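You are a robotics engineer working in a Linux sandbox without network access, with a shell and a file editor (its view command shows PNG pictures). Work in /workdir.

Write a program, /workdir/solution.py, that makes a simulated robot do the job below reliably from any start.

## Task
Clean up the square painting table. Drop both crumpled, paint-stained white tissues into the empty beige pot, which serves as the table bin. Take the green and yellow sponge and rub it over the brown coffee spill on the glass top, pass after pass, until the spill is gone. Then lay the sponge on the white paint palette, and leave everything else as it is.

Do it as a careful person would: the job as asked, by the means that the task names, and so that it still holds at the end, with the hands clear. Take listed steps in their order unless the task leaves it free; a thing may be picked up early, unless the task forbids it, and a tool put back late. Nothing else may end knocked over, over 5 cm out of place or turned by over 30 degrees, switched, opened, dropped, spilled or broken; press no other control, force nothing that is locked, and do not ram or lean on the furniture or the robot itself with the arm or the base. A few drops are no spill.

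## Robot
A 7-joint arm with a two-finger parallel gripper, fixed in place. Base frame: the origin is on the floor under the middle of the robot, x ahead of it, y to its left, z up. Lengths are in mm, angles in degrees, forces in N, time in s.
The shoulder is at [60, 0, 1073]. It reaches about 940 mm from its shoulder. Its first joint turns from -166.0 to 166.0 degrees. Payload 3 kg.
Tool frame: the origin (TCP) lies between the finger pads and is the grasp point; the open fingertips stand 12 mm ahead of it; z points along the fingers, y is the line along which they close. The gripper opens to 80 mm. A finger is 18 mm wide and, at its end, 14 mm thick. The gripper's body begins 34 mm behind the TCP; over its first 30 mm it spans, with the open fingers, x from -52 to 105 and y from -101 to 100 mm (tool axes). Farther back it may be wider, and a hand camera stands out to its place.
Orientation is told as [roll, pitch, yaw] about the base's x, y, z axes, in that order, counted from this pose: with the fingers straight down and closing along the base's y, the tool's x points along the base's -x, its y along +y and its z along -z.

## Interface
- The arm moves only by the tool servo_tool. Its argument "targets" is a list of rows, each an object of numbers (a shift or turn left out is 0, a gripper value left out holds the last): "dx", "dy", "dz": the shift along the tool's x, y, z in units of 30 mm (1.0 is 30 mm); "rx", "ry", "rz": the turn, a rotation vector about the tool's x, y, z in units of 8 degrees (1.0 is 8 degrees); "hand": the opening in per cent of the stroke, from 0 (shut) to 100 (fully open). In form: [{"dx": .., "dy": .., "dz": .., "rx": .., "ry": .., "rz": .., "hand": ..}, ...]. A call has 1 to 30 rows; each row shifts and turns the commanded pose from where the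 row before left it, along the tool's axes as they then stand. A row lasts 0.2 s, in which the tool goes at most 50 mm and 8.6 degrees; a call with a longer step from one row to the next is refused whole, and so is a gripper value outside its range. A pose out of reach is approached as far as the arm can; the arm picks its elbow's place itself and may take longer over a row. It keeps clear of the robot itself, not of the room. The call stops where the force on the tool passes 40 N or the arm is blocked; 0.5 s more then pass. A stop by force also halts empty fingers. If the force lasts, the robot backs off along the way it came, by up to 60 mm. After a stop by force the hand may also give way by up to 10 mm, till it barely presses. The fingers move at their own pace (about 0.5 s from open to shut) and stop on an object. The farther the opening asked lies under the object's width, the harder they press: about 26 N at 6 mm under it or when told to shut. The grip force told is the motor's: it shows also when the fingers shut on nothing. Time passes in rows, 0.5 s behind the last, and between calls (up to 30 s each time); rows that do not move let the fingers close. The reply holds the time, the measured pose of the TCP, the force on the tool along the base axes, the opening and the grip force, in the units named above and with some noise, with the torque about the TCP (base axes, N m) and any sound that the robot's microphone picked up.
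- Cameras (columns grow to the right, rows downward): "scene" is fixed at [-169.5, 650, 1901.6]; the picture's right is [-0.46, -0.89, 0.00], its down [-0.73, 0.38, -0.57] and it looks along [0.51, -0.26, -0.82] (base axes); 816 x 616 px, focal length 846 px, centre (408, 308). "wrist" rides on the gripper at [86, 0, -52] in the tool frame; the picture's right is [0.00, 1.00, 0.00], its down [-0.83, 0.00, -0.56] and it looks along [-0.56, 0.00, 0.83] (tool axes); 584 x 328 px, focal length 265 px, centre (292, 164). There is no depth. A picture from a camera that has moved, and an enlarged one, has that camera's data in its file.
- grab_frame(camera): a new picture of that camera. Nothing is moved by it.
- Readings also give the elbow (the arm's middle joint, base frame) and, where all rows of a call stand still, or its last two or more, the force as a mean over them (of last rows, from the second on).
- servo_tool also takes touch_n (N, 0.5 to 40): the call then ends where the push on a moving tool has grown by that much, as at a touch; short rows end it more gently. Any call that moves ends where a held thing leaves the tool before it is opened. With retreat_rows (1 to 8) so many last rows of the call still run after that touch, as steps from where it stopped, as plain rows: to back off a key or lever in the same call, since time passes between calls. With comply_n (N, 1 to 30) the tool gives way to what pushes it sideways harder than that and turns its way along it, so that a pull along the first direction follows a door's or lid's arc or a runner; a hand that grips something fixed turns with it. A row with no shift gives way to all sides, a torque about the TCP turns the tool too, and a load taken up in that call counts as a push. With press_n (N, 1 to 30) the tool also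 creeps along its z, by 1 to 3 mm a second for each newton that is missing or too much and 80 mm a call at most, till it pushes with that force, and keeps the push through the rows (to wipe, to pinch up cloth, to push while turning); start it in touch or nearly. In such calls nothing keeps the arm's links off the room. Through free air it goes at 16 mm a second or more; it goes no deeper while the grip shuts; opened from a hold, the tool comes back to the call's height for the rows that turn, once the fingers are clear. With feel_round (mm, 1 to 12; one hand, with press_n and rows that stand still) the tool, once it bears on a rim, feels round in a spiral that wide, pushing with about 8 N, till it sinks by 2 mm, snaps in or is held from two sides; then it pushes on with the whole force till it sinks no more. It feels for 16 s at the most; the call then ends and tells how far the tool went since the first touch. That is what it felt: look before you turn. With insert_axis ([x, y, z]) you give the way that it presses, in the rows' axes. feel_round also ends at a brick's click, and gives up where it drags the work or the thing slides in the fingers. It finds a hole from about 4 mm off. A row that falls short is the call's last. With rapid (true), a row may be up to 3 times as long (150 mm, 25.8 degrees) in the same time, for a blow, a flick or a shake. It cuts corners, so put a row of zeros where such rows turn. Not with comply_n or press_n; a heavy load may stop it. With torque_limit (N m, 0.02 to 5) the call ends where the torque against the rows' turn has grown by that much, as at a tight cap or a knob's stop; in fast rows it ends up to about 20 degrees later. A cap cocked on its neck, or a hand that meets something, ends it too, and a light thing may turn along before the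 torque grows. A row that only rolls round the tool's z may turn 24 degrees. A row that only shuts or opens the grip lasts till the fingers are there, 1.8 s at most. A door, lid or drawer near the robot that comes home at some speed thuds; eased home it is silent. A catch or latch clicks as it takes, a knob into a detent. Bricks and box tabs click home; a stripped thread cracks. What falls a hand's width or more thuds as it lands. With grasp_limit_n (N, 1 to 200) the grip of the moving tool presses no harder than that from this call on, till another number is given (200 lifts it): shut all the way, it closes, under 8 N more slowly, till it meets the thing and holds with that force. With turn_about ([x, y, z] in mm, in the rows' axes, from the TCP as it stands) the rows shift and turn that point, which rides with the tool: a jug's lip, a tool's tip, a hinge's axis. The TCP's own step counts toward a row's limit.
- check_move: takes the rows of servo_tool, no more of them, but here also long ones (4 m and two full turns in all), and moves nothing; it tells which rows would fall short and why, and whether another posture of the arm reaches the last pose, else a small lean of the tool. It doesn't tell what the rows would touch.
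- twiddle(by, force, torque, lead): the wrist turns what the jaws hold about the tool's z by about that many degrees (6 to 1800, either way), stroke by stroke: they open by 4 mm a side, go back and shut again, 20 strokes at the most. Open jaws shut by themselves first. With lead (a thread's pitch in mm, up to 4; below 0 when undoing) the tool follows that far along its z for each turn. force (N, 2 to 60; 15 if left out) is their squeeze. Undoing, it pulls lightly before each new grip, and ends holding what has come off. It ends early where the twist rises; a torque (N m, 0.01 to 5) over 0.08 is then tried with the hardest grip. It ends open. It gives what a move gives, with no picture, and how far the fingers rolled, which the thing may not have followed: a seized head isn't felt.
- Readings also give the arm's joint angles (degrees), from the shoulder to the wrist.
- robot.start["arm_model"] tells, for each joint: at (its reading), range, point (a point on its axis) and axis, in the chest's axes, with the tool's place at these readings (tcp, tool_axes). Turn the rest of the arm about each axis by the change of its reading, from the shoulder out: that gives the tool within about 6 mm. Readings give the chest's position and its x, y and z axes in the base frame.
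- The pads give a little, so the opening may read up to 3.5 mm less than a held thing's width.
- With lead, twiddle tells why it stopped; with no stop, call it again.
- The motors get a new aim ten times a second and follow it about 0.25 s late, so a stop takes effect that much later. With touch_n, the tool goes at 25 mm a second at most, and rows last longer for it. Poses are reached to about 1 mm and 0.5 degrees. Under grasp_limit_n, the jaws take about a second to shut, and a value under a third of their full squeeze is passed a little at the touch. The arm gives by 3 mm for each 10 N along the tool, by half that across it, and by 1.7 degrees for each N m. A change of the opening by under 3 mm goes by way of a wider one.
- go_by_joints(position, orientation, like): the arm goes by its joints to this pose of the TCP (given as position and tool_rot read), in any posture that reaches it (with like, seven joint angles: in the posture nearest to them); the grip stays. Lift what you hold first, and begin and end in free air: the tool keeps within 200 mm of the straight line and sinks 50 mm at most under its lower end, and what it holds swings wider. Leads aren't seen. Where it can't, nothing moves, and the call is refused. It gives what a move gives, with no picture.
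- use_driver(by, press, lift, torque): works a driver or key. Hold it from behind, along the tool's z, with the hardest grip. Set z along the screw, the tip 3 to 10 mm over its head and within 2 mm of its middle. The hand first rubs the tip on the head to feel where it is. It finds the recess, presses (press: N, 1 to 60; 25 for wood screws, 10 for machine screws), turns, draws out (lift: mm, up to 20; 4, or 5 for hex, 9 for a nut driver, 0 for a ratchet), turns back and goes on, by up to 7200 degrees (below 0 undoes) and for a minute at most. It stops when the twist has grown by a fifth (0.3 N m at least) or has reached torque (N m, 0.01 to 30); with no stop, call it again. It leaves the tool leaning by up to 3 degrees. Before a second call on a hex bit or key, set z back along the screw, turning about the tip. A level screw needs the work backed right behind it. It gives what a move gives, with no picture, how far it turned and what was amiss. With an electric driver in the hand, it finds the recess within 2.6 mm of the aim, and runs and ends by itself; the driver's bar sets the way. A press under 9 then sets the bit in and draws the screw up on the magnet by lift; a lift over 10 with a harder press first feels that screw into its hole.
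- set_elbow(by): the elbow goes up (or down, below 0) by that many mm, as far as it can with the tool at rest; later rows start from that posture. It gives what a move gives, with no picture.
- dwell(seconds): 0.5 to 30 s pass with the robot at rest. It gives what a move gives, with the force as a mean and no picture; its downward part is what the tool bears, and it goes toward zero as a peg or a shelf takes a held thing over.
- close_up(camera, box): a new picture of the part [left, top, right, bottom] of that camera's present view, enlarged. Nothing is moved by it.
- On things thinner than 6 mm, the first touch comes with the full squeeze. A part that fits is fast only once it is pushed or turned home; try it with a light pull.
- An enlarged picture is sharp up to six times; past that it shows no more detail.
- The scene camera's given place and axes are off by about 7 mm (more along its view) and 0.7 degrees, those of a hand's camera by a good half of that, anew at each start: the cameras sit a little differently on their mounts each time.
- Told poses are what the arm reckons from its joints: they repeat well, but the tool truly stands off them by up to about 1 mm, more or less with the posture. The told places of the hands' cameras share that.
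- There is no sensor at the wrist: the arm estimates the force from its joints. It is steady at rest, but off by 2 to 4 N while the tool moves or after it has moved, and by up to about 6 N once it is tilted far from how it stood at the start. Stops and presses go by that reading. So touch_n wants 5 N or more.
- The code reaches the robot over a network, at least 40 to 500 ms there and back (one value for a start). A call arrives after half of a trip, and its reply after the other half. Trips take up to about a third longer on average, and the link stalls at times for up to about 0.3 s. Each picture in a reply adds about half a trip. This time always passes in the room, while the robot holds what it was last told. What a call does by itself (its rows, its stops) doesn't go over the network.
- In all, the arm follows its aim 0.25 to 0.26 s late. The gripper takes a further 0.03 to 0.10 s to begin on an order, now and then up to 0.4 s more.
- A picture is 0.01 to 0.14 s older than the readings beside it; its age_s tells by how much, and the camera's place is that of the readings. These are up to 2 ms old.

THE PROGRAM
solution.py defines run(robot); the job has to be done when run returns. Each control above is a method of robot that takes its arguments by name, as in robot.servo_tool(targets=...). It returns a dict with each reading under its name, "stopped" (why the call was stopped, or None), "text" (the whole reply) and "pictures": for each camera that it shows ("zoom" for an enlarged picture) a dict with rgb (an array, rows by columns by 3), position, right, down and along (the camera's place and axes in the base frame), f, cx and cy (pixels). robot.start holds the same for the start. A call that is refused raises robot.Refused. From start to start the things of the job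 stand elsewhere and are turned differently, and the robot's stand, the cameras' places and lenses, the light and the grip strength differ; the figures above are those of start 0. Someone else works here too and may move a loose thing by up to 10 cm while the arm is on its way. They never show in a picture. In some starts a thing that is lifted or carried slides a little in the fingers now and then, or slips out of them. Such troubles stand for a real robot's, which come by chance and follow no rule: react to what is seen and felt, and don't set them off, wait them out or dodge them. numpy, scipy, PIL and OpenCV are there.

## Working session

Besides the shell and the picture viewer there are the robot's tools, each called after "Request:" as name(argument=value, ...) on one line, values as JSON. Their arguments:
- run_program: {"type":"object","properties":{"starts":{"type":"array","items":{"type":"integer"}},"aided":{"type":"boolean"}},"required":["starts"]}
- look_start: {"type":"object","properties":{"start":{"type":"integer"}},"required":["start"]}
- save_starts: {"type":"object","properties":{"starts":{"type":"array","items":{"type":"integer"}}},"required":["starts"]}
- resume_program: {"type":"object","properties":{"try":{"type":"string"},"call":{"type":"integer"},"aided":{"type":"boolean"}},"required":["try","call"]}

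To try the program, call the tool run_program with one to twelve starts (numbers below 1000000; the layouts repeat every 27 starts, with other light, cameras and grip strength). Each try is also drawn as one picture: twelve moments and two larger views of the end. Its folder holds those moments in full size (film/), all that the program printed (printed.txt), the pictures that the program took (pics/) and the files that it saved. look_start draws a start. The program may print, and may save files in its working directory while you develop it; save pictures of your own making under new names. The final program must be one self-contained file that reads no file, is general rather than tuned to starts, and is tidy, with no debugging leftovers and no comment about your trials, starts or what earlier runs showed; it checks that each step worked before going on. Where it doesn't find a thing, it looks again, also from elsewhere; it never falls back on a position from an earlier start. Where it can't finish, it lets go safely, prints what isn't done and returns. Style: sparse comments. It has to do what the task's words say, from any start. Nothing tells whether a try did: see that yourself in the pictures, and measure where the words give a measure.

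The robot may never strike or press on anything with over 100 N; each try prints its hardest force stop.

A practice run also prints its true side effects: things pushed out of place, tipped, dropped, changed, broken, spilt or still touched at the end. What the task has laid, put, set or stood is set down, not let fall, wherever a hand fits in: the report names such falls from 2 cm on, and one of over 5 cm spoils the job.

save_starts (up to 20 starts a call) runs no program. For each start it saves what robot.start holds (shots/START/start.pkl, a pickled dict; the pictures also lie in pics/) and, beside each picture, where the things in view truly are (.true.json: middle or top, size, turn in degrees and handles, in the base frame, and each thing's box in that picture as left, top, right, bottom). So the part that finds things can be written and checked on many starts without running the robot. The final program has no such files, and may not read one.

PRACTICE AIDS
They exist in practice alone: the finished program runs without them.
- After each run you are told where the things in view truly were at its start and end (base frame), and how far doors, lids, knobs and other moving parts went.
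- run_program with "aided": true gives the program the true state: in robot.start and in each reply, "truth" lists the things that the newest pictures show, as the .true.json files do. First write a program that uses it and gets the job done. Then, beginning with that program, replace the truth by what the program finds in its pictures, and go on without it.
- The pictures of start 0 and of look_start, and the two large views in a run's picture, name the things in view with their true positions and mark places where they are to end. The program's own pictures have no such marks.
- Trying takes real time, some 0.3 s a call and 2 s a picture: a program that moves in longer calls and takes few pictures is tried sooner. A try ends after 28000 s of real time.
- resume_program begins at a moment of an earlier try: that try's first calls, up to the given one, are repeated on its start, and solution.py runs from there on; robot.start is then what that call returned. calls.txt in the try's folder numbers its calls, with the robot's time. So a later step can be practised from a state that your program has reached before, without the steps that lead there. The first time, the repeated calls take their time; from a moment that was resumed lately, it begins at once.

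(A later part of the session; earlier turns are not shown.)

```bash
cd /workdir && cat dev/build.py && python3 dev/build.py && wc -l solution.py src/*.py && sed -n 1,520p solution.py
```

```text
import glob,re,ast
s=''.join(open(f).read() for f in sorted(glob.glob('src/*.py')))
s=''.join(l for l in s.splitlines(True) if not re.search(r'DEBUG|\bLOG\b|SURVEYS|set_printoptions',l))
open('solution.py','w').write(s)
t=ast.parse(s)
used={n.id for n in ast.walk(t) if isinstance(n,ast.Name) and isinstance(n.ctx,ast.Load)}|{n.attr for n in ast.walk(t) if isinstance(n,ast.Attribute) and isinstance(n.ctx,ast.Load)}
made={n.name for n in ast.walk(t) if isinstance(n,(ast.FunctionDef,ast.ClassDef))}|{n.id for n in ast.walk(t) if isinstance(n,ast.Name) and isinstance(n.ctx,ast.Store)}|{n.attr for n in ast.walk(t) if isinstance(n,ast.Attribute) and isinstance(n.ctx,ast.Store)}|{a.asname or a.name for n in ast.walk(t) if isinstance(n,(ast.Import,ast.ImportFrom)) for a in n.names}
print('unused',made-used)
for f in ast.walk(t):
    if isinstance(f,ast.FunctionDef):
        u={n.id for n in ast.walk(f) if isinstance(n,ast.Name) and isinstance(n.ctx,ast.Load)}
        m={n.id for n in ast.walk(f) if isinstance(n,ast.Name) and isinstance(n.ctx,ast.Store)}|{a.arg for a in f.args.args}
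        if m-u-{'_','self'}: print(f.name,m-u-{'_','self'})
L=s.split('\n');print(len(L),'lines; docstrings',sum('"""' in l for l in L),'comments',sum('# ' in l for l in L))
for i,l in enumerate(L):
    if len(l)>110: print(i+1,len(l),l.strip()[:70])
unused {'force', '_', 'run', '__init__'}
1426 lines; docstrings 68 comments 7
178 111 self.note(self.robot.go_by_joints(position=self.reply["position"], lik
805 111 best, least = evolve(cost, [-40, -40, ahead - 100, -13, -11, 0], [40, 
906 113 return np.array([[*(middle + o * unit(yaw)), table + SPONGE_HOLD + SPO
953 115 total += sum(np.maximum(v.radius + 45 - length(poses[:, :2] - v.centre
1009 111 patches = [(cv2.dilate(np.uint8(self.clutter), disc(margin / grid.step
1130 112 if self.map.spill is not None and (self.spill is None or area(self.map
1172 115 if self.arm.gap > 2 and self.arm.move(shifted(plan.pose, [0, 0, 6]), s
1299 116 plan = plan_upright(place, sponge.angle + 180 * np.arange(-2, 3), like
  1425 solution.py
   183 src/a_base.py
   180 src/b_view.py
   294 src/c_find.py
   307 src/d_plan.py
   494 src/e_job.py
  2883 total
"""Clean the painting table: bin the tissues, wipe up the spill, lay the sponge on the palette.

Lengths are in mm and angles in degrees. A pose is [x, y, z, tilt_x, tilt_y, yaw]: the hand is
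turned by yaw about the vertical, then leaned so that its fingers point toward (tilt_x, tilt_y).
"""
from contextlib import suppress
from copy import copy
from dataclasses import dataclass, replace
from itertools import combinations

import cv2
import numpy as np
from scipy import ndimage
from scipy.optimize import least_squares, minimize
from scipy.spatial.transform import Rotation

FINGERS_DOWN = np.diag([-1.0, 1.0, -1.0])
SHOULDER = np.array([60.0, 0.0, 1073.0])
LENS = np.array([86.0, 0.0, -52.0])
STROKE = 80.0
USUAL_TABLE_HEIGHT = 750.0
SPONGE_SIZE = np.array([90.0, 60.0, 32.0])
TISSUE_HALF = np.array([24.0, 13.5, 12.5])
POT_HEIGHT = 100.0
PALETTE_HEIGHT = 9.0
RIM_GAP = 26.0
TISSUE_COUNT = 2
SPONGE_HOLD = 24.0
SPONGE_LIFT = 32.0
SOFT_GRIP, FULL_GRIP = 10.0, 200.0
WIPE_PUSH = 6.0
MARGIN = 15.0
# Each row of views: how far out from the table's middle the camera stands and aims, and how far aside.
SURVEY_ROWS = [(-70, -150, (130, 0, -130)), (-30, 0, (-180, -60, 60, 180)), (100, 100, (180, 60, -60, -180)),
               (230, 200, (-180, -60, 60, 180)), (330, 370, (70, -70, -210))]
REST = {"dx": 0.0}


class Unfinished(Exception):
    """A step that cannot be completed."""


def unit(degrees):
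    a = np.radians(degrees)
    return np.stack([np.cos(a), np.sin(a)], -1)


def heading(v):
    return np.degrees(np.arctan2(v[..., 1], v[..., 0]))


def length(v):
    return np.linalg.norm(v, axis=-1)


def azimuth(point):
    return heading(np.asarray(point)[..., :2] - SHOULDER[:2])


def axes(pose):
    """Tool axes, as columns in the base frame, of one pose or of many."""
    pose = np.asarray(pose, float)
    zero = np.zeros_like(pose[..., 0])
    lean = Rotation.from_rotvec(np.stack([pose[..., 4], -pose[..., 3], zero], -1), degrees=True)
    turn = Rotation.from_rotvec(np.stack([zero, zero, pose[..., 5]], -1), degrees=True)
    return (lean * turn).as_matrix() @ FINGERS_DOWN


def shifted(pose, by):
    pose = np.array(pose, float)
    pose[:len(by)] += by
    return pose


def at_height(pose, z):
    return shifted(pose, [0, 0, z - pose[2]])


def subdivide(path, step, turn):
    poses = [np.asarray(path[0], float)]
    for goal in path[1:]:
        change = goal - poses[-1]
        count = max(length(change[:3]) / step, length(change[3:]) / turn)
        poses.extend(np.linspace(poses[-1], goal, int(np.ceil(count)) + 1)[1:])
    return np.array(poses)


def rows_along(poses):
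    frames = axes(poses)
    rows = []
    for i in range(len(poses) - 1):
        shift = frames[i].T @ (poses[i + 1, :3] - poses[i, :3]) / 30
        turn = Rotation.from_matrix(frames[i].T @ frames[i + 1]).as_rotvec(degrees=True) / 8
        rows.append(dict(zip(("dx", "dy", "dz", "rx", "ry", "rz"), map(float, [*shift, *turn]))))
    return rows


def wrist_and_elbow(position, frame):
    """Where the wrist centre and the elbow stand, with the elbow up."""
    upper_arm, forearm = 326.6, 392.8
    along = frame[..., 2]
    hub = wrist = position - 207 * along
    for _ in range(3):
        out = wrist - SHOULDER
        span = np.clip(length(out), 150, 715)
        rise = np.arctan2(out[..., 2], length(out[..., :2]))
        rise = rise + np.arccos((upper_arm**2 + span**2 - forearm**2) / (2 * upper_arm * span))
        elbow = SHOULDER + upper_arm * np.concatenate(
            [np.cos(rise)[..., None] * unit(heading(out)), np.sin(rise)[..., None]], -1)
        side = hub - elbow
        side = side - (side * along).sum(-1, keepdims=True) * along
        wrist = hub - 88 * side / (length(side)[..., None] + 1e-6)
    return wrist, elbow


def overreach(poses, limit=700):
    poses = np.asarray(poses, float)
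    wrist, _ = wrist_and_elbow(poses[..., :3], axes(poses))
    return np.maximum(length(wrist - SHOULDER) - limit, 0)


def within_reach(poses):
    """The poses, each drawn toward the robot as far as the arm needs to reach it."""
    poses = np.array(poses, float)
    for _ in range(4):
        poses[..., :2] -= overreach(poses, 716)[..., None] * unit(azimuth(poses))
    return poses


class Arm:
    def __init__(self, robot):
        self.robot = robot
        self.pose = np.zeros(6)
        self.note(robot.start)

    def note(self, reply):
        turn = Rotation.from_euler("xyz", reply["tool_rot"], degrees=True)
        along = turn.apply([0, 0, -1])
        tilt = np.degrees(np.arccos(np.clip(-along[2], -1, 1))) * unit(heading(along))
        lean = Rotation.from_rotvec([tilt[1], -tilt[0], 0], degrees=True)
        yaw = (lean.inv() * turn).as_rotvec(degrees=True)[2]
        self.joints = joints = reply["joint angles"]
        near = azimuth(reply["position"]) - joints[6] - joints[4] * np.cos(np.radians(joints[5]))
        self.pose = np.array([*reply["position"], *tilt, near + (yaw - near + 180) % 360 - 180])
        self.gap = reply["finger_gap"]
        self.force = np.array(reply["contact_force"], float)
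        self.stopped = reply["stopped"]
        self.reply = reply

    def run_rows(self, rows, **options):
        for i in range(0, len(rows), 30):
            self.note(self.robot.servo_tool(targets=rows[i:i + 30], **options))
            if self.stopped or "out of reach" in self.reply["text"]:
                return False
        return True

    def move(self, *path, step=35.0, turn=7.5, settle=0, **options):
        """Go through the poses; False if the move was cut short."""
        poses = within_reach(subdivide([self.pose, *path], step, turn))
        rows = rows_along(subdivide([self.pose, *poses[1:]], 48, 8))
        return self.run_rows(rows + [REST] * settle, **options)

    def set_gap(self, gap, **options):
        hand = float(np.clip(100 * gap / STROKE, 0, 100))
        self.run_rows([{"hand": hand}, REST, REST, REST], **options)

    def raise_elbow(self):
        if abs(self.joints[2]) > 25:
            self.note(self.robot.set_elbow(by=200))

    def untwist(self):
        """Bring the arm back into its upright plane; for use high over the table."""
        _, lean, twist, bend, _, nod, _ = self.joints
        if abs(twist) > 35:
            ahead = azimuth(self.pose)
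            like = [ahead, lean * np.cos(np.radians(twist)), 0, bend, 0, nod, ahead - self.pose[5]]
            with suppress(self.robot.Refused):
                self.note(self.robot.go_by_joints(position=self.reply["position"], like=list(map(float, like)),
                                                  orientation=self.reply["tool_rot"]))


class Grid:
    """A square, level raster in the base frame: columns run along x, rows along y."""

    def __init__(self, centre, half, step):
        self.step = step
        self.size = int(round(2 * half / step)) + 1
        self.origin = np.asarray(centre, float)[:2] - half

    def place(self, cell):
        return self.origin + self.step * np.asarray(cell, float)

    def cell(self, place):
        return (np.asarray(place)[..., :2] - self.origin) / self.step

    def places(self):
        return self.place(np.dstack(np.meshgrid(*[np.arange(self.size)] * 2)))

    def filled(self, outline):
        mask = np.zeros((self.size, self.size), np.uint8)
        return cv2.fillPoly(mask, [self.cell(outline).round().astype(np.int32)], 1) > 0


class View:
    def __init__(self, picture, pose=None, gap=STROKE):
        self.rgb = np.ascontiguousarray(picture["rgb"], np.uint8)
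        self.told_position = np.array(picture["position"], float)
        told = np.column_stack([picture[k] for k in ("right", "down", "along")])
        self.told_frame = Rotation.from_matrix(told).as_matrix()
        self.lens = np.array([[picture["f"], 0, picture["cx"] - 0.5],
                              [0, picture["f"], picture["cy"] - 0.5], [0, 0, 1]])
        self.correct(np.zeros(6))
        self.usable = np.ones(self.rgb.shape[:2], np.uint8)
        if pose is not None:
            for side in (-1, 1):
                finger = [(x, side * (gap / 2 + y), z) for x in (-13, 13)
                          for y, z in ((-7, 17), (20, 17), (-7, -25), (35, -25))]
                self.hide(pose[:3] + np.array(finger) @ axes(pose).T)

    def correct(self, mount):
        """Apply a mounting error: a shift and a turn in the camera's own axes."""
        self.position = self.told_position + self.told_frame @ mount[:3]
        self.frame = self.told_frame @ Rotation.from_rotvec(mount[3:], degrees=True).as_matrix()

    def project(self, points):
        seen = (np.asarray(points) - self.position) @ self.frame @ self.lens.T
        return seen[..., :2] / np.maximum(seen[..., 2:], 1.0)

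    def rays(self, pixels):
        rays = np.c_[pixels, np.ones(len(pixels))] @ np.linalg.inv(self.lens).T @ self.frame.T
        return rays / length(rays)[:, None]

    def outline(self, points):
        mask = np.zeros(self.rgb.shape[:2], np.uint8)
        pixels = np.clip(self.project(points), -5000, 5000).round().astype(np.int32)
        return cv2.fillConvexPoly(mask, cv2.convexHull(pixels), 1)

    def hide(self, points):
        self.usable[self.outline(points) > 0] = 0

    def flatten(self, image, grid, z):
        """The image as it lies on the level plane at height z."""
        plane = np.array([[grid.step, 0, grid.origin[0]], [0, grid.step, grid.origin[1]], [0, 0, z]])
        plane[:, 2] -= self.position
        return cv2.warpPerspective(image, self.lens @ self.frame.T @ plane, (grid.size, grid.size),
                                   flags=cv2.INTER_LINEAR | cv2.WARP_INVERSE_MAP)

    def sample(self, image, points):
        pixels = self.project(points)
        return ndimage.map_coordinates(image, [pixels[..., 1], pixels[..., 0]], order=1, output=float)


def disc(radius):
    size = 2 * int(round(radius)) + 1
    return cv2.getStructuringElement(cv2.MORPH_ELLIPSE, (size, size))


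def blur(image, sigma):
    return cv2.GaussianBlur(np.asarray(image, np.float32), (0, 0), sigma)


def outlines(mask):
    found, _ = cv2.findContours(mask.astype(np.uint8), cv2.RETR_EXTERNAL, cv2.CHAIN_APPROX_NONE)
    return sorted(found, key=cv2.contourArea, reverse=True)


def area(outline):
    return cv2.contourArea(np.float32(outline))


def hull(*point_sets):
    return cv2.convexHull(np.float32(np.vstack(point_sets)))[:, 0].astype(float)


def depth_in(outline, point):
    """How far the point lies inside the outline; negative outside."""
    return cv2.pointPolygonTest(np.float32(outline), (float(point[0]), float(point[1])), True)


def greenness(rgb):
    r, g, b = np.moveaxis(blur(rgb, 0.7), -1, 0)
    return ((g > 1.18 * r + 3) & (g > 1.08 * b)).astype(np.float32)


def work_area(scene):
    """The middle of the table top round the sponge in the scene picture, or None."""
    grid = Grid(SHOULDER, 1000, 3.0)
    green = scene.flatten(greenness(scene.rgb), grid, USUAL_TABLE_HEIGHT + SPONGE_SIZE[2]) > 0.5
    best, misfit = None, 45.0
    for outline in outlines(cv2.morphologyEx(green.astype(np.uint8), cv2.MORPH_OPEN, disc(3))):
        middle, sides, _ = cv2.minAreaRect(outline)
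        error = length(np.sort(sides)[::-1] * grid.step - SPONGE_SIZE[:2])
        if error < misfit:
            best, misfit = grid.place(middle), error
    if best is None:
        return None
    flat = blur(scene.flatten(scene.rgb, grid, USUAL_TABLE_HEIGHT), 4)
    places = grid.places()
    near = length(places - best) < 380
    top = near & (flat[..., 0] > 0.4 * np.percentile(flat[near][:, 0], 95))
    top &= flat[..., 0] > 1.3 * flat[..., 2]
    return places[top].mean(0) if top.any() else best


def camera_pose(eye, target, yaw):
    """A reachable pose with the hand camera at or near eye and the target in its view."""
    eye, top = np.array(eye, float), -unit(yaw)
    for _ in range(80):
        off_plumb = np.degrees(np.arctan2((target[:2] - eye[:2]) @ top, eye[2] - target[2]))
        pose = np.array([0, 0, 0, *np.clip(28 + off_plumb, 0, 42) * top, yaw])
        pose[:3] = eye - axes(pose) @ LENS
        if not overreach(pose):
            break
        eye[:2] -= 10 * unit(azimuth(eye))
    return pose


def calibrate(views):
    """The hand camera's mounting error and the table's height, from points seen in two views."""
    sift, matcher = cv2.SIFT_create(), cv2.BFMatcher()
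    features = [sift.detectAndCompute(np.ascontiguousarray(v.rgb[..., 2]), v.usable) for v in views]
    pairs = []
    for i, j in combinations(range(len(views)), 2):
        (spots_i, codes_i), (spots_j, codes_j) = features[i], features[j]
        if min(len(spots_i), len(spots_j)) < 2:
            continue
        matches = [a for a, b in matcher.knnMatch(codes_i, codes_j, k=2) if a.distance < 0.6 * b.distance]
        if matches:
            pixels = [[*spots_i[m.queryIdx].pt, *spots_j[m.trainIdx].pt] for m in matches]
            pairs.append((views[i], views[j], np.array(pixels) - 0.25))

    def cross_rays(mount):
        for view in views:
            view.correct(mount)
        misses, heights = [], []
        for one, other, pixels in pairs:
            a, b = one.rays(pixels[:, :2]), other.rays(pixels[:, 2:])
            normal, base = np.cross(a, b), other.position - one.position
            misses.append(normal @ base / length(normal))
            reach = (np.cross(base, b) * normal).sum(1) / length(normal)**2
            heights.append(one.position[2] + reach * a[:, 2])
        return np.concatenate(misses), np.concatenate(heights)

    def errors(guess):
        misses, heights = cross_rays(guess[:6])
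        return np.r_[misses[sound], 0.25 * (heights[level] - guess[6]), guess[:3] / 10, guess[3:6]]

    if sum(len(pair[2]) for pair in pairs) < 40:
        raise Unfinished("the hand camera shows too little of the table")
    guess = np.zeros(7)
    for tolerance, band in ((15, 0), (2, 5), (1.5, 3)):
        misses, heights = cross_rays(guess[:6])
        sound = np.abs(misses) < tolerance
        levels = np.linspace(*np.percentile(heights[sound], [3, 40]), 100)
        guess[6] = levels[np.exp(-((heights[sound] - levels[:, None]) / 2)**2).sum(1).argmax()]
        level = sound & (np.abs(heights - guess[6]) < band)
        guess = least_squares(errors, guess, loss="cauchy", f_scale=0.5).x
    cross_rays(guess[:6])
    return guess[:6], guess[6]


@dataclass(eq=False)
class Vessel:
    """An upright cylinder to keep clear of, and the ring by which it is seen."""
    centre: np.ndarray
    radius: float
    top: float
    ring_radius: float
    ring_z: float
    ring_sign: int
    is_pot: bool = False

    def gone_from(self, view):
        ring = circle(self.centre, self.ring_radius, self.ring_z)
        seen = view.sample(view.usable, ring) > 0.99
        return seen.mean() > 0.7 and self.ring_sign * view.sample(ridges(view), ring)[seen].mean() < 0.1


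@dataclass(eq=False)
class Lump:
    """An oblong thing: its middle, the heading of its long side, and its half sizes."""
    centre: np.ndarray
    angle: float
    half: np.ndarray
    faint: bool = False

    def spread(self):
        return Rotation.from_euler("z", self.angle, degrees=True).as_matrix() * self.half

    def corners(self):
        signs = [(x, y, z) for z in (-1, 1) for x, y in ((1, 1), (-1, 1), (-1, -1), (1, -1))]
        return self.centre + np.array(signs) @ self.spread().T

    def shown(self, view, image, scale):
        """The mean of the image over the middle of the thing."""
        inside = view.outline(self.centre + scale * (self.corners() - self.centre)) > 0
        return image[inside].mean() if inside.any() else 0.0


def circle(centre, radius, z):
    return np.c_[centre + radius * unit(np.arange(0, 360, 3.0)), np.full(120, z)]


def ramp(value, low, high):
    return np.clip((value - low) / (high - low), 0, 1).astype(np.float32)


def ridges(view):
    """Positive on thin bright lines, negative on thin dark ones."""
    grey = np.log(view.rgb.mean(2) + 15)
    return np.tanh((blur(grey, 0.8) - blur(grey, 2.5)) / 0.12) * view.usable


def paleness(rgb):
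    rgb = blur(rgb, 0.7) + 1
    white = rgb[rgb[..., 2] >= np.percentile(rgb[..., 2], 98)].mean(0)
    r, g, b = np.moveaxis(rgb / np.clip(white, 0.8 * white[0], 1.05 * white[0]), -1, 0)
    return ramp(np.minimum(b, g) / r, 0.6, 0.74) * ramp(b, 0.2, 0.32)


def focus(views, images, grid, z, prior=0.01):
    """The mean of the images on a level plane, in which only things at that height are sharp."""
    total = sum(v.flatten(image * v.usable, grid, z) for v, image in zip(views, images))
    return total / (prior + sum(v.flatten(v.usable.astype(np.float32), grid, z) for v in views))


def best_rings(views, grid, heights, radii):
    """For bright and for dark rings: the score, radius and height of the best one at each cell."""
    lines = [ridges(v) for v in views]
    span = int(max(radii) / grid.step) + 2
    distance = np.hypot(*np.mgrid[-span:span + 1, -span:span + 1]) * grid.step
    best = np.zeros((2, grid.size, grid.size, 3), np.float32)
    for z in heights:
        plane = focus(views, lines, grid, z, prior=min(1.0, 0.1 * len(views)))
        for radius in radii:
            ring = ramp(-np.abs(distance - radius), -grid.step, 0)
            score = cv2.filter2D(plane, -1, ring / ring.sum())
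            for layer, signed in zip(best, (score, -score)):
                better = signed > np.maximum(layer[..., 0], 0.1)
                layer[better, 0] = signed[better]
                layer[better, 1:] = radius, z
    return best


def polish(cost, guess, steps):
    simplex = guess + np.vstack([np.zeros(len(steps)), np.diag(steps)])
    options = {"initial_simplex": simplex, "xatol": 0.05, "fatol": 1e-4}
    result = minimize(cost, guess, method="Nelder-Mead", options=options)
    return result.x, result.fun


def find_vessels(views, grid, table):
    """The pot, by its bright rim, and the glasses, by their dark rims or the edge of the drink."""
    rings = best_rings(views, grid, table + np.arange(88, 156, 3), np.arange(31, 41, 1.5))
    lines = [ridges(v) for v in views]
    vessels = []
    while rings[..., 0].max() > 0.29:
        dark, row, column = np.unravel_index(rings[..., 0].argmax(), rings.shape[:3])

        def misfit(q):
            ring = circle(q[:2], q[2], q[3])
            return (2 * dark - 1) * sum(v.sample(line, ring).mean() for v, line in zip(views, lines))

        fit, _ = polish(misfit, np.r_[grid.place([column, row]), rings[dark, row, column, 1:]], [1] * 4)
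        rings[:, length(grid.places() - grid.place([column, row])) < 70] = 0
        centre, radius, top = fit[:2], fit[2], fit[3]
        ring = radius, top, 1 - 2 * dark
        if not dark and radius > 36 and abs(top - table - POT_HEIGHT) < 6:
            vessels.append(Vessel(centre, radius + 2.3, top, *ring, not any(v.is_pot for v in vessels)))
        elif top - table > 130:
            vessels.append(Vessel(centre, radius + (1.1 if dark else 4.0), top + 1.5, *ring))
        else:
            # A clear rim or a straw may stand unseen above and outside the edge of the drink.
            vessels.append(Vessel(centre, 54.0, table + 200, *ring))
    return vessels


def find_pot_again(view, pot):
    """The middle of the pot's rim in one view, at or near where it last stood, or None."""
    grid = Grid(pot.centre, 165, 1.5)
    scores = best_rings([view], grid, [pot.ring_z], [pot.ring_radius])[0, ..., 0]
    if scores.max() < 0.36:
        return None
    return grid.place(np.unravel_index(scores.argmax(), scores.shape)[::-1])


def pot_contents(view, pot, table):
    """The log brightness, place by place, of what lies in the pot."""
    grid = Grid(pot.centre, 36, 1.0)
    grey = blur(view.flatten(np.float32(view.rgb.mean(2)), grid, table + 25), 1.5)
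    return np.log(grey + 12)[length(grid.places() - pot.centre) < 30]


def height_map(views, grid, table):
    """Heights over the glass top by a sweep of level planes; NaN where too few views see the place."""
    layers = []
    for view in views:
        r, g, b = np.moveaxis(np.log(blur(view.rgb, 0.7) + 20), -1, 0)
        texture = 0.3 * np.tanh((b - blur(b, 5)) / 0.25)
        layers.append(np.dstack([texture, 1.3 * (b - r), 1.3 * (g - r), np.ones_like(r)])
                      * view.usable[..., None])
    squares = [(layer[..., :3]**2).sum(2) for layer in layers]
    levels = np.r_[np.arange(-6, 40, 2.0), np.arange(40, 70, 4.0)]
    costs = []
    for level in levels:
        sums = sum(v.flatten(layer, grid, table + level) for v, layer in zip(views, layers))
        square = sum(v.flatten(image, grid, table + level) for v, image in zip(views, squares))
        count = sums[..., 3]
        scatter = np.maximum(square - (sums[..., :3]**2).sum(2) / np.maximum(count, 1), 0)
        spread = np.sqrt((scatter + 0.01) / (np.maximum(count - 1, 0) + 0.1))
        costs.append(blur(spread, 3 / grid.step) * (1 + 0.005 * level) + 0.012 * ramp(level, 8, 12))
    heights = levels[np.argmin(costs, 0)].astype(np.float32)
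    heights[sum(v.flatten(v.usable, grid, table + 15) for v in views) < 3] = np.nan
    return heights


def oval(grid, centre, angle, half):
    """The distance of every cell from an oval's edge, roughly; negative inside."""
    offset = grid.places() - centre
    reach = np.hypot(offset @ unit(angle) / half[0], offset @ unit(angle + 90) / half[1])
```

```bash
cd /workdir && sed -n 520,965p solution.py
```

```text
    reach = np.hypot(offset @ unit(angle) / half[0], offset @ unit(angle + 90) / half[1])
    return (length(offset) + 1e-6 * half[1]) * (1 - 1 / (reach + 1e-6))


def oval_filter(grid, centre, angle, half):
    edge = oval(grid, centre, angle, half)
    inside = ramp(-edge, -1, 1)
    around = ramp(-edge, -8, -6) - inside
    return inside / inside.sum() - around / around.sum()


def find_tissues(views, grid, table, heights, level, palette):
    """Pale, oblong lumps that stand clear of level ground round them; the clearest come first."""
    known = np.nan_to_num(heights)
    raised = cv2.dilate(ramp(blur(known, 1), 10, 14) * (known < 38), disc(1))
    likely = raised * focus(views, [paleness(v.rgb) for v in views], grid, table + 14)
    patch = Grid([0, 0], 54, grid.step)
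    angles = np.arange(0, 180, 15)
    scores = np.array([cv2.filter2D(likely, -1, oval_filter(patch, 0, a, TISSUE_HALF)) for a in angles])
    layers = [np.float32(layer) for layer in (likely, known, level, ~np.isnan(heights))]
    tissues = []
    while scores.max() > 0.4:
        turn, row, column = np.unravel_index(scores.argmax(), scores.shape)
        place = grid.place([column, row])
        near, near_heights, near_level, seen = (
            cv2.getRectSubPix(layer, (patch.size,) * 2, (float(column), float(row))) for layer in layers)

        def misfit(q):
            odd_size = np.sum((np.log(np.abs(q[3:]) / TISSUE_HALF[:2]))**2)
            return 0.5 * odd_size - (near * oval_filter(patch, q[:2], q[2], q[3:])).sum()

        fit, cost = polish(misfit, np.r_[0, 0, angles[turn], TISSUE_HALF[:2]], [2, 2, 8, 2, 2])
        scores[:, oval(grid, place, angles[turn], TISSUE_HALF) < 11] = 0
        edge = oval(patch, fit[:2], fit[2], fit[3:])
        top = np.percentile(near_heights[edge < 0], 85)
        around = (edge > 12) & (edge < 26)
        open_ground = near_level[around].sum() / (seen[around].sum() + 1)
        on_palette = palette is not None and depth_in(palette, place) > -10 and top > 27
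        ground = min(top - 23, PALETTE_HEIGHT) if on_palette else 0
        stands_out = (-cost > 0.6 and open_ground > 0.3) or (-cost > 0.45 and open_ground > 0.7)
        if stands_out and min(fit[3:]) > 10.2 and 15 < top - ground < 27.5:
            centre = np.r_[place + fit[:2], table + ground + TISSUE_HALF[2]]
            tissues.append(Lump(centre, fit[2], np.r_[fit[3:], TISSUE_HALF[2]], faint=-cost < 0.64))
    return tissues


def find_palette(views, grid, table, heights):
    """The outline of a large pale plate that stands a little over the glass, or None."""
    pale = focus(views, [paleness(v.rgb) for v in views], grid, table + PALETTE_HEIGHT) > 0.5
    plate = (pale & (heights >= 4) & (heights <= 12)).astype(np.uint8)
    filled = cv2.drawContours(np.zeros_like(plate), outlines(cv2.morphologyEx(
        plate, cv2.MORPH_CLOSE, disc(4 / grid.step))), -1, 1, -1)
    for outline in outlines(cv2.morphologyEx(filled, cv2.MORPH_OPEN, disc(16 / grid.step))):
        if 15000 < cv2.contourArea(outline) * grid.step**2 < 36000:
            return grid.place(outline[:, 0])
    return None


def find_sponge(views, grid, table):
    """The sponge, by its green top; it lies on the glass or on the palette."""
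    greens = [greenness(v.rgb) for v in views]
    planes = [(focus(views, greens, grid, ground + SPONGE_SIZE[2] - 3), ground)
              for ground in (table, table + PALETTE_HEIGHT)]
    green = np.uint8(np.maximum(planes[0][0], planes[1][0]) > 0.6)
    for outline in outlines(cv2.morphologyEx(green, cv2.MORPH_OPEN, disc(3))):
        near = cv2.dilate(cv2.drawContours(np.zeros_like(green), [outline], -1, 1, -1), disc(4))
        plane, ground = max(planes, key=lambda p: (near * p[0]**3).sum() / (near * p[0]).sum())
        for top in outlines(cv2.morphologyEx(np.uint8(near * plane > 0.6), cv2.MORPH_OPEN, disc(3)))[:1]:
            middle, sides, angle = cv2.minAreaRect(top)
            if np.abs(np.sort(sides)[::-1] * grid.step - SPONGE_SIZE[:2]).max() < 12:
                centre = np.r_[grid.place(middle), ground + SPONGE_SIZE[2] / 2]
                return Lump(centre, angle + 90 * (sides[0] < sides[1]), SPONGE_SIZE / 2)
    return None


def mosaic(views, grid, z):
    """The median of the views on a level plane, which is free of glare; black where none sees it."""
    layers = np.array([v.flatten(v.rgb, grid, z) for v in views], np.int16)
    seen = np.array([v.flatten(v.usable.astype(np.float32), grid, z) > 0.99 for v in views])
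    layers[~seen] = 999
    middle = np.maximum(seen.sum(0) - 1, 0) // 2
    picture = np.take_along_axis(np.sort(layers, 0), middle[None, ..., None], 0)[0]
    return np.float32(picture * seen.any(0)[..., None])


def evenness(picture, grid):
    """Near 1 on plain surfaces, low where the cane under the glass shows its dark holes."""
    grey, probe = blur(picture[..., :2].mean(2), 1 / grid.step) + 4, disc(9 / grid.step)
    return cv2.morphologyEx(grey, cv2.MORPH_OPEN, probe) / cv2.morphologyEx(grey, cv2.MORPH_CLOSE, probe)


def coffee_coloured(picture, grid, cane, smoothing=2):
    """Where the picture has about the mean colour of the cane, as the spill has."""
    colour = blur(picture, smoothing / grid.step) + 1
    tint = np.log(colour / colour[cane].mean(0))
    return (np.abs(tint[..., 1]) < 0.6) & (np.abs(tint - tint[..., 1:2]).max(2) < 0.25)


def find_cane(picture, grid, heights):
    colour = blur(picture, 3 / grid.step)
    return (evenness(picture, grid) < 0.58) & (heights < 2) & (colour[..., 0] > 1.3 * colour[..., 2] + 8)


def find_spill(picture, grid, heights, cane):
    """The outline of the brown film that veils the cane, or None."""
    film = np.uint8(coffee_coloured(picture, grid, cane) & (evenness(picture, grid) > 0.66))
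    best, most = None, 0.15
    for outline in outlines(cv2.morphologyEx(film, cv2.MORPH_OPEN, disc(12 / grid.step))):
        inside = cv2.drawContours(np.zeros_like(film), [outline], -1, 1, -1)
        around = cv2.dilate(inside, disc(15 / grid.step)) > inside
        area = inside.sum() * grid.step**2
        score = cane[around].mean() * (heights[inside > 0] < 4).mean() * min(1, area / 4000)
        if score > most and area < 16000:
            best, most = grid.place(outline[:, 0]), score
    return best


def find_traces(views, grid, table, region):
    """The places in the region that the close views agree are veiled; glare shifts from view to view."""
    veiled, clear = np.zeros((2, *region.shape), int)
    for view in views:
        picture = mosaic([view], grid, table - 2)
        seen = region & (cv2.erode(np.uint8(picture.any(2)), disc(4 / grid.step)) > 0)
        if seen.any():
            even = evenness(picture, grid)
            usual = min(np.percentile(even[seen], 30), 0.38)
            film = coffee_coloured(picture, grid, seen) & (even > usual + 0.12)
            veiled += seen & film
            clear += seen & ~film
    agreed = np.uint8((veiled > 1) & (clear == 0))
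    return grid.places()[cv2.morphologyEx(agreed, cv2.MORPH_OPEN, disc(4 / grid.step)) > 0]


def block_points(near, far, spacing=8.0):
    """Points on the faces of a block, given by the four corners of each end."""
    corners = np.array([near, far], float)[:, [[0, 1], [3, 2]]]
    counts = [int(length(np.diff(corners, axis=i)).max() / spacing) + 2 for i in range(3)]
    cells = np.stack(np.meshgrid(*[np.linspace(0, 1, n) for n in counts]), -1).reshape(-1, 3)
    cells = cells[(np.abs(cells - 0.5) == 0.5).any(1)]
    weights = np.stack([1 - cells, cells], -1)
    return np.einsum("ni,nj,nk,ijkc->nc", weights[:, 0], weights[:, 1], weights[:, 2], corners)


def face(x0, x1, y0, y1, z):
    return [(x0, y0, z), (x1, y0, z), (x1, y1, z), (x0, y1, z)]


def extruded(section, half_width):
    return block_points(*[[(x, y, z) for x, z in section] for y in (-half_width, half_width)])


HAND = np.vstack([
    block_points(face(-19.5, 19.5, -101, 101, -34), face(-29, 29, -100, 100, -108)),
    block_points(face(-52, -30, -15, 15, -45), face(-52, -30, -15, 15, -81)),
    block_points(face(-38, 38, -88, -25, -108), face(-38, 38, -88, -25, -146), 12),
    block_points(face(-8, 8, 44, 100, -108), face(-8, 8, 44, 100, -124), 16),
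    extruded([(109, -69), (89, -82), (76, -62.5), (96, -49.5)], 12),
    extruded([(85, -78), (30, -100), (27, -89), (81, -68)], 5),
    *[circle(np.zeros(2), 45 if z > -160 else 52, z)[::4] for z in range(-108, -210, -10)],
])
HAND_ROUGH = HAND[np.unique((HAND // 19).astype(int), axis=0, return_index=True)[1]]
FINGER = np.vstack([block_points(face(-9, 9, 0, 14.5, 12), face(-9, 9, 0, 14.5, -5), 10),
                    block_points(face(-10, 10, 5, 20, -15), face(-10.5, 10.5, 10, 26, -27), 16)])
HELD_TISSUE = 22 * np.r_[np.eye(3), -np.eye(3)] + [0, 0, 8]
HELD_SPONGE = block_points(*[face(-46, 46, -31, 31, SPONGE_HOLD - z) for z in (0, SPONGE_SIZE[2])], 20)


def finger_points(gap):
    gap = np.asarray(gap, float)[..., None, None]
    one = FINGER + gap * np.array([0, 0.5, 0])
    return np.concatenate([one, one * [1, -1, 1]], -2)


def in_room(points, poses):
    frames = np.swapaxes(axes(poses), -1, -2)
    return points.astype(np.float32) @ frames.astype(np.float32) + np.float32(poses[..., None, :3])


def corner_distance(sideways, upward):
    outside = np.sqrt(np.maximum(sideways, 0)**2 + np.maximum(upward, 0)**2)
    return outside + np.minimum(np.maximum(sideways, upward), 0)


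class Obstacles:
    """What stands on the table: upright cylinders, and patches of the grid with a height each."""

    def __init__(self, table, vessels, grid, patches):
        self.table, self.vessels, self.grid = table, vessels, grid
        self.patches = []
        for mask, top in patches:
            if mask.any():
                away = ndimage.distance_transform_edt(~mask) - ndimage.distance_transform_edt(mask)
                self.patches.append((np.float32(away * grid.step).ravel(), float(top)))

    def with_vessel(self, vessel):
        more = copy(self)
        more.vessels = [*self.vessels, vessel]
        return more

    def distance(self, points):
        """The least distance of each set of points from the things."""
        x, y, z = (np.ascontiguousarray(points[..., i], np.float32) for i in range(3))
        least = np.full(x.shape[:-1], 100.0)
        for vessel in self.vessels:
            cx, cy, radius, top = map(float, (*vessel.centre, vessel.radius, vessel.top))
            sideways = np.sqrt((x - cx)**2 + (y - cy)**2) - radius
            least = np.minimum(least, corner_distance(sideways, z - top).min(-1))
        column, row = (np.clip((c - float(o)) / self.grid.step + 0.5, 0, self.grid.size - 1).astype(np.int32)
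                       for c, o in zip((x, y), self.grid.origin))
        cells = row * self.grid.size + column
        for away, top in self.patches:
            least = np.minimum(least, corner_distance(away[cells], z - top).min(-1))
        return least

    def clearance(self, poses, gap, shape=HAND):
        """The room round the hand, wrist and forearm; the fingers may come down to the table."""
        body = in_room(shape, poses)
        wrist, elbow = wrist_and_elbow(poses[..., :3], axes(poses))
        links = np.stack([wrist + part * (elbow - wrist) for part in (0, 0.15, 0.3)], -2)
        room = [self.distance(body), body[..., 2].min(-1) - self.table + 2,
                3 * (self.distance(links) - 72), links[..., 2].min(-1) - self.table - 110]
        if gap is not None:
            room.append(self.distance(in_room(finger_points(gap), poses)) + 1.5)
        return np.min(room, 0)


def crowding(room):
    return 40 * np.exp(-np.maximum(room, 0) / 4.5) + 9 * np.maximum(-room, 0) + 0.1 * np.maximum(30 - room, 0)


def awkwardness(poses):
    """A cost for leaning the hand and for poses near the limits of the arm."""
    tilt = length(poses[..., 3:5])
    spin = poses[..., 5] - azimuth(poses)
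    return (0.03 * tilt + 5 * np.maximum(tilt - 40, 0) + 0.1 * overreach(poses)
            + 5 * overreach(poses, 715) + 2 * np.maximum(np.abs(spin - 45) - 145, 0))


def evolve(cost, low, high, rounds=45):
    """Minimise cost(candidates, hand shape) within bounds, from many random starts."""
    random = np.random.default_rng(0)
    low, high = np.array(low, float), np.array(high, float)
    pool = random.uniform(low, high, (100 * rounds, len(low)))
    costs = cost(pool, HAND_ROUGH)
    for keep, shape, reach in ((rounds, HAND_ROUGH, (0.12, 0.02)), (rounds // 7, HAND, (0.04, 0.004))):
        pool = pool[np.argsort(costs)[:keep]]
        for scale in np.geomspace(*reach, rounds):
            steps = random.normal(0, scale, (12, *pool.shape)) * np.minimum(high - low, 120)
            steps[0] = 0
            trials = np.clip(pool + steps, low, high)
            costs = cost(trials.reshape(-1, len(low)), shape).reshape(12, -1)
            pool, costs = trials[costs.argmin(0), np.arange(keep)], costs.min(0)
    return pool[[costs.argmin()]], costs.min()


@dataclass
class Plan:
    pose: np.ndarray
    gap: float
    room: float
    cost: float


def plan_pinch(tissue, obstacles, rounds=45):
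    """A grasp of the tissue, searched over the hand's attitude and the tissue's place in it."""
    def build(q):
        poses = np.c_[np.zeros((len(q), 3)), q[:, :3]]
        frames = axes(poses)
        poses[:, :3] = tissue.centre - np.einsum("nij,nj->ni", frames, q[:, 3:])
        closing = frames[:, :, 1]
        width = 2 * length(closing @ tissue.spread())
        return poses, closing, width + 9 + 2 * np.abs(q[:, 4]) + 10 * np.abs(closing[:, 2])

    def tips(poses, gap):
        return in_room(finger_points(gap), poses)[..., 2].min(-1) - (tissue.centre[2] - tissue.half[2])

    def cost(q, shape):
        poses, closing, gap = build(q)
        lengthwise = np.abs(closing[:, :2] @ unit(tissue.angle))
        loose = (0.06 * q[:, 3]**2 + 0.01 * q[:, 4]**2 + 0.2 * np.maximum(q[:, 5] - 4, 0)**2
                 + np.maximum(length(q[:, [3, 5]]) - 12, 0)**2 + 2 * lengthwise + 20 * closing[:, 2]**2)
        return (crowding(obstacles.clearance(poses, gap, shape)) + awkwardness(poses) + loose
                + 10 * np.maximum(1.2 - tips(poses, gap), 0) + 10 * np.maximum(gap - STROKE, 0))

    ahead = azimuth(tissue.centre)
    best, least = evolve(cost, [-40, -40, ahead - 100, -13, -11, 0], [40, 40, ahead + 190, 13, 11, 15], rounds)
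    poses, _, gap = build(best)
    room = obstacles.clearance(poses, gap)[0]
    wider = [g for g in np.minimum(gap[0] + np.array([3, 6, 10, 14]), STROKE)
             if obstacles.clearance(poses, g)[0] > min(room, 10) - 0.5 and tips(poses, g)[0] > 0.5]
    return Plan(poses[0], max(wider, default=gap[0]), room, least)


def plan_drop(pot, held_at, gap, yaw, obstacles):
    """A pose that holds the tissue in the pot's mouth, with the fingertips just over the rim."""
    def build(q):
        poses = np.c_[np.zeros((len(q), 3)), q]
        poses[:, :2] = pot.centre - (axes(poses) @ held_at)[:, :2]
        poses[:, 2] = pot.top + 4 - in_room(finger_points(gap), poses)[..., 2].min(-1)
        return poses

    def cost(q, shape):
        poses = build(q)
        return (crowding(obstacles.clearance(poses, None, shape)) + awkwardness(poses)
                + 60 * axes(poses)[:, 2, 1]**2 + 0.005 * np.abs(q[:, 2] - yaw))

    ahead = azimuth(pot.centre)
    best, least = evolve(cost, [-40, -40, ahead - 100], [40, 40, ahead + 190], 28)
    poses = build(best)
    return Plan(poses[0], gap, obstacles.clearance(poses, None)[0], least)


def plan_rim_grip(pot, shift, obstacles):
    """A pinch of the pot's wall from which the pot can be carried by shift without turning."""
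    def build(q):
        outward = unit(q[:, 0] + 90) * np.sign(q[:, 2:])
        place = pot.centre + (pot.radius - 2) * outward
        return np.c_[place, np.full(len(q), pot.top - 6), q[:, 1:2] * unit(q[:, 0]), q[:, 0]]

    def stages(poses):
        return np.array([poses + part * np.r_[shift, 0, 0, 0, 0] for part in (0, 0.33, 0.67, 1)])

    def cost(q, shape):
        poses = stages(build(q))
        room = np.min([obstacles.clearance(stage, RIM_GAP, shape) for stage in poses], 0)
        return crowding(room) + awkwardness(poses[0]) + awkwardness(poses[-1])

    ahead = azimuth(pot.centre)
    best, least = evolve(cost, [ahead - 100, -30, -20], [ahead + 190, 30, 20], 14)
    poses = stages(build(best))[:, 0]
    return Plan(poses[0], RIM_GAP, obstacles.clearance(poses, RIM_GAP).min(), least)


def plan_parking(pot, tissue, wanted, bare, obstacles):
    """A place on bare glass where the pot leaves room for the wanted pinch, and its cost; or None."""
    grid = obstacles.grid
    free = ndimage.distance_transform_edt(bare | (length(grid.places() - pot.centre) < pot.radius + 20))
    options = []
    for place in pot.centre + np.vstack([far * unit(np.arange(0, 360, 15)) for far in range(25, 130, 15)]):
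        way = np.linspace(pot.centre, place, 6)[1:]
        berth = obstacles.distance(np.array([circle(p, pot.radius, obstacles.table + 5) for p in way]))
        apart = length(way - tissue.centre[:2])
        floor = grid.step * ndimage.map_coordinates(free, grid.cell(way).T[::-1], order=1)
        if (berth.min() > 4 and floor.min() > pot.radius - 8 and floor[-1] > pot.radius - 3
                and apart.min() > min(pot.radius + 30, length(pot.centre - tissue.centre[:2]) - 2)):
            room = obstacles.with_vessel(replace(pot, centre=place)).clearance(wanted.pose, wanted.gap)
            options.append((crowding(berth[-1]) + 0.3 * crowding(max(room, 0)) - 0.2 * apart[-1]
                            + 0.05 * length(place - pot.centre)
                            + 0.1 * max(length(place - SHOULDER[:2]) - 840, 0), place))
    places = []
    for _, place in sorted(options, key=lambda option: option[0]):
        if len(places) < 5 and all(length(place - other) > 24 for other in places):
            places.append(place)

    def cost(place):
        pinch = plan_pinch(tissue, obstacles.with_vessel(replace(pot, centre=place)), 28)
        grip = plan_rim_grip(pot, place - pot.centre, obstacles)
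        return pinch.cost + 0.5 * grip.cost + 0.02 * length(place - pot.centre)

    return min(((place, cost(place)) for place in places), key=lambda pair: pair[1], default=None)


def plan_upright(place, yaws, liked_yaw, obstacles):
    """The best of some turns of the open, upright hand at one place."""
    poses = np.array([[*place, 0, 0, yaw] for yaw in yaws], float)
    room = obstacles.clearance(poses, STROKE)
    costs = crowding(room) + awkwardness(poses) + 0.01 * np.abs(poses[:, 5] - liked_yaw)
    best = costs.argmin()
    return Plan(poses[best], STROKE, room[best], costs[best])


def strokes(stain, yaw, table):
    """Passes to and fro, lane by lane, that carry the sponge over and past all the stain's points."""
    frame = np.array([unit(yaw), unit(yaw + 90)])
    low, high = (stain @ frame.T).min(0), (stain @ frame.T).max(0)
    reach = np.maximum((high - low - SPONGE_SIZE[:2]) / 2 + [9, 12], [4, 14])
    lanes = np.linspace(-1, 1, 3 + int(reach[0] / 30))
    ends = np.array([(lane, side) for lane in 2 * [*lanes, *lanes[::-1]] for side in (-1, 1, -1)])
    return np.array([[*p, table + SPONGE_HOLD, 0, 0, yaw] for p in ((low + high) / 2 + reach * ends) @ frame])


def viewing_poses(stain, yaw, table):
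    """Low poses from which the camera sees past the held sponge, strip by strip, all of the stain."""
    middle = (stain.min(0) + stain.max(0)) / 2
    reach = max(np.abs((stain - middle) @ unit(yaw)).max() - 6, 0)
    offsets = 56 + np.linspace(reach, -reach, 3 + int(reach / 9))
    return np.array([[*(middle + o * unit(yaw)), table + SPONGE_HOLD + SPONGE_LIFT, 0, 0, yaw] for o in offsets])


def plan_wiping_yaw(spill, bare, obstacles):
    """The turn of the hand at which the sponge keeps to bare glass and the hand has most room."""
    def cost(yaw):
        passes = strokes(spill, yaw, obstacles.table)
        poses = np.r_[passes, viewing_poses(spill, yaw, obstacles.table)]
        swept = hull(*in_room(HELD_SPONGE, passes)[..., :2])
        stray = (obstacles.grid.filled(swept) & ~bare).sum() * obstacles.grid.step**2
        room = np.minimum(obstacles.clearance(poses, SPONGE_SIZE[1]),
                          2 * obstacles.distance(in_room(HELD_SPONGE, poses)) + 6)
        return 0.01 * stray + crowding(room.min()) + awkwardness(poses).max()

    return min(azimuth(spill.mean(0)) + np.arange(-96, 188, 4), key=cost)


def way_in(plan, obstacles, rise=75.0):
    """The pose above a grasp from which the hand comes down with most room."""
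    across = unit(heading(axes(plan.pose)[:, 1]) + 90)
    starts = [shifted(plan.pose, [*(slant * rise * across), rise]) for slant in np.linspace(-0.6, 0.6, 13)]

    def cost(start):
        poses = subdivide([start, plan.pose], 5, 5)
        return (crowding(obstacles.clearance(poses, plan.gap)).mean() + overreach(poses, 715).max()
                + 0.005 * length(start[:2] - plan.pose[:2]))

    return min(starts, key=cost)


def route(start, goal, gap, obstacles, load=None):
    """A path up, across and down. A load, given by its points in the hand, is kept from over glasses."""
    across = unit(heading(goal - start) + 90)
    glasses = [v for v in obstacles.vessels if not v.is_pot]
    paths = []
    for level in np.arange(max(start[2], goal[2]), max(start[2], goal[2], obstacles.table + 300) + 1, 30):
        up, over = at_height(start, level), at_height(goal, level)
        for swing in (0,) if load is None else range(-160, 161, 40):
            bends = [shifted(up + part * (over - up), swing * across) for part in (0.2, 0.8)]
            paths.append([start, up, *bends, over, goal])

    def cost(path):
        poses = within_reach(subdivide(path, 12, 5))
        room = obstacles.clearance(poses, gap, HAND_ROUGH) - 3
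        total = 0.5 * len(poses) + 0.3 * overreach(poses, 710).sum()
        if load is not None:
            room = np.minimum(room, 2 * obstacles.distance(in_room(load, poses)))
            total += sum(np.maximum(v.radius + 45 - length(poses[:, :2] - v.centre), 0).sum() for v in glasses) / 3
        return total + 3 * crowding(room).sum()

    return min(paths, key=cost)[1:]


class TableMap:
    """What stands and lies on the table, as a set of views shows it."""

    def __init__(self, grid, table, views=()):
        self.grid, self.table = grid, table
        self.vessels, self.tissues = [], []
        self.pot = self.sponge = self.palette = self.spill = None
```

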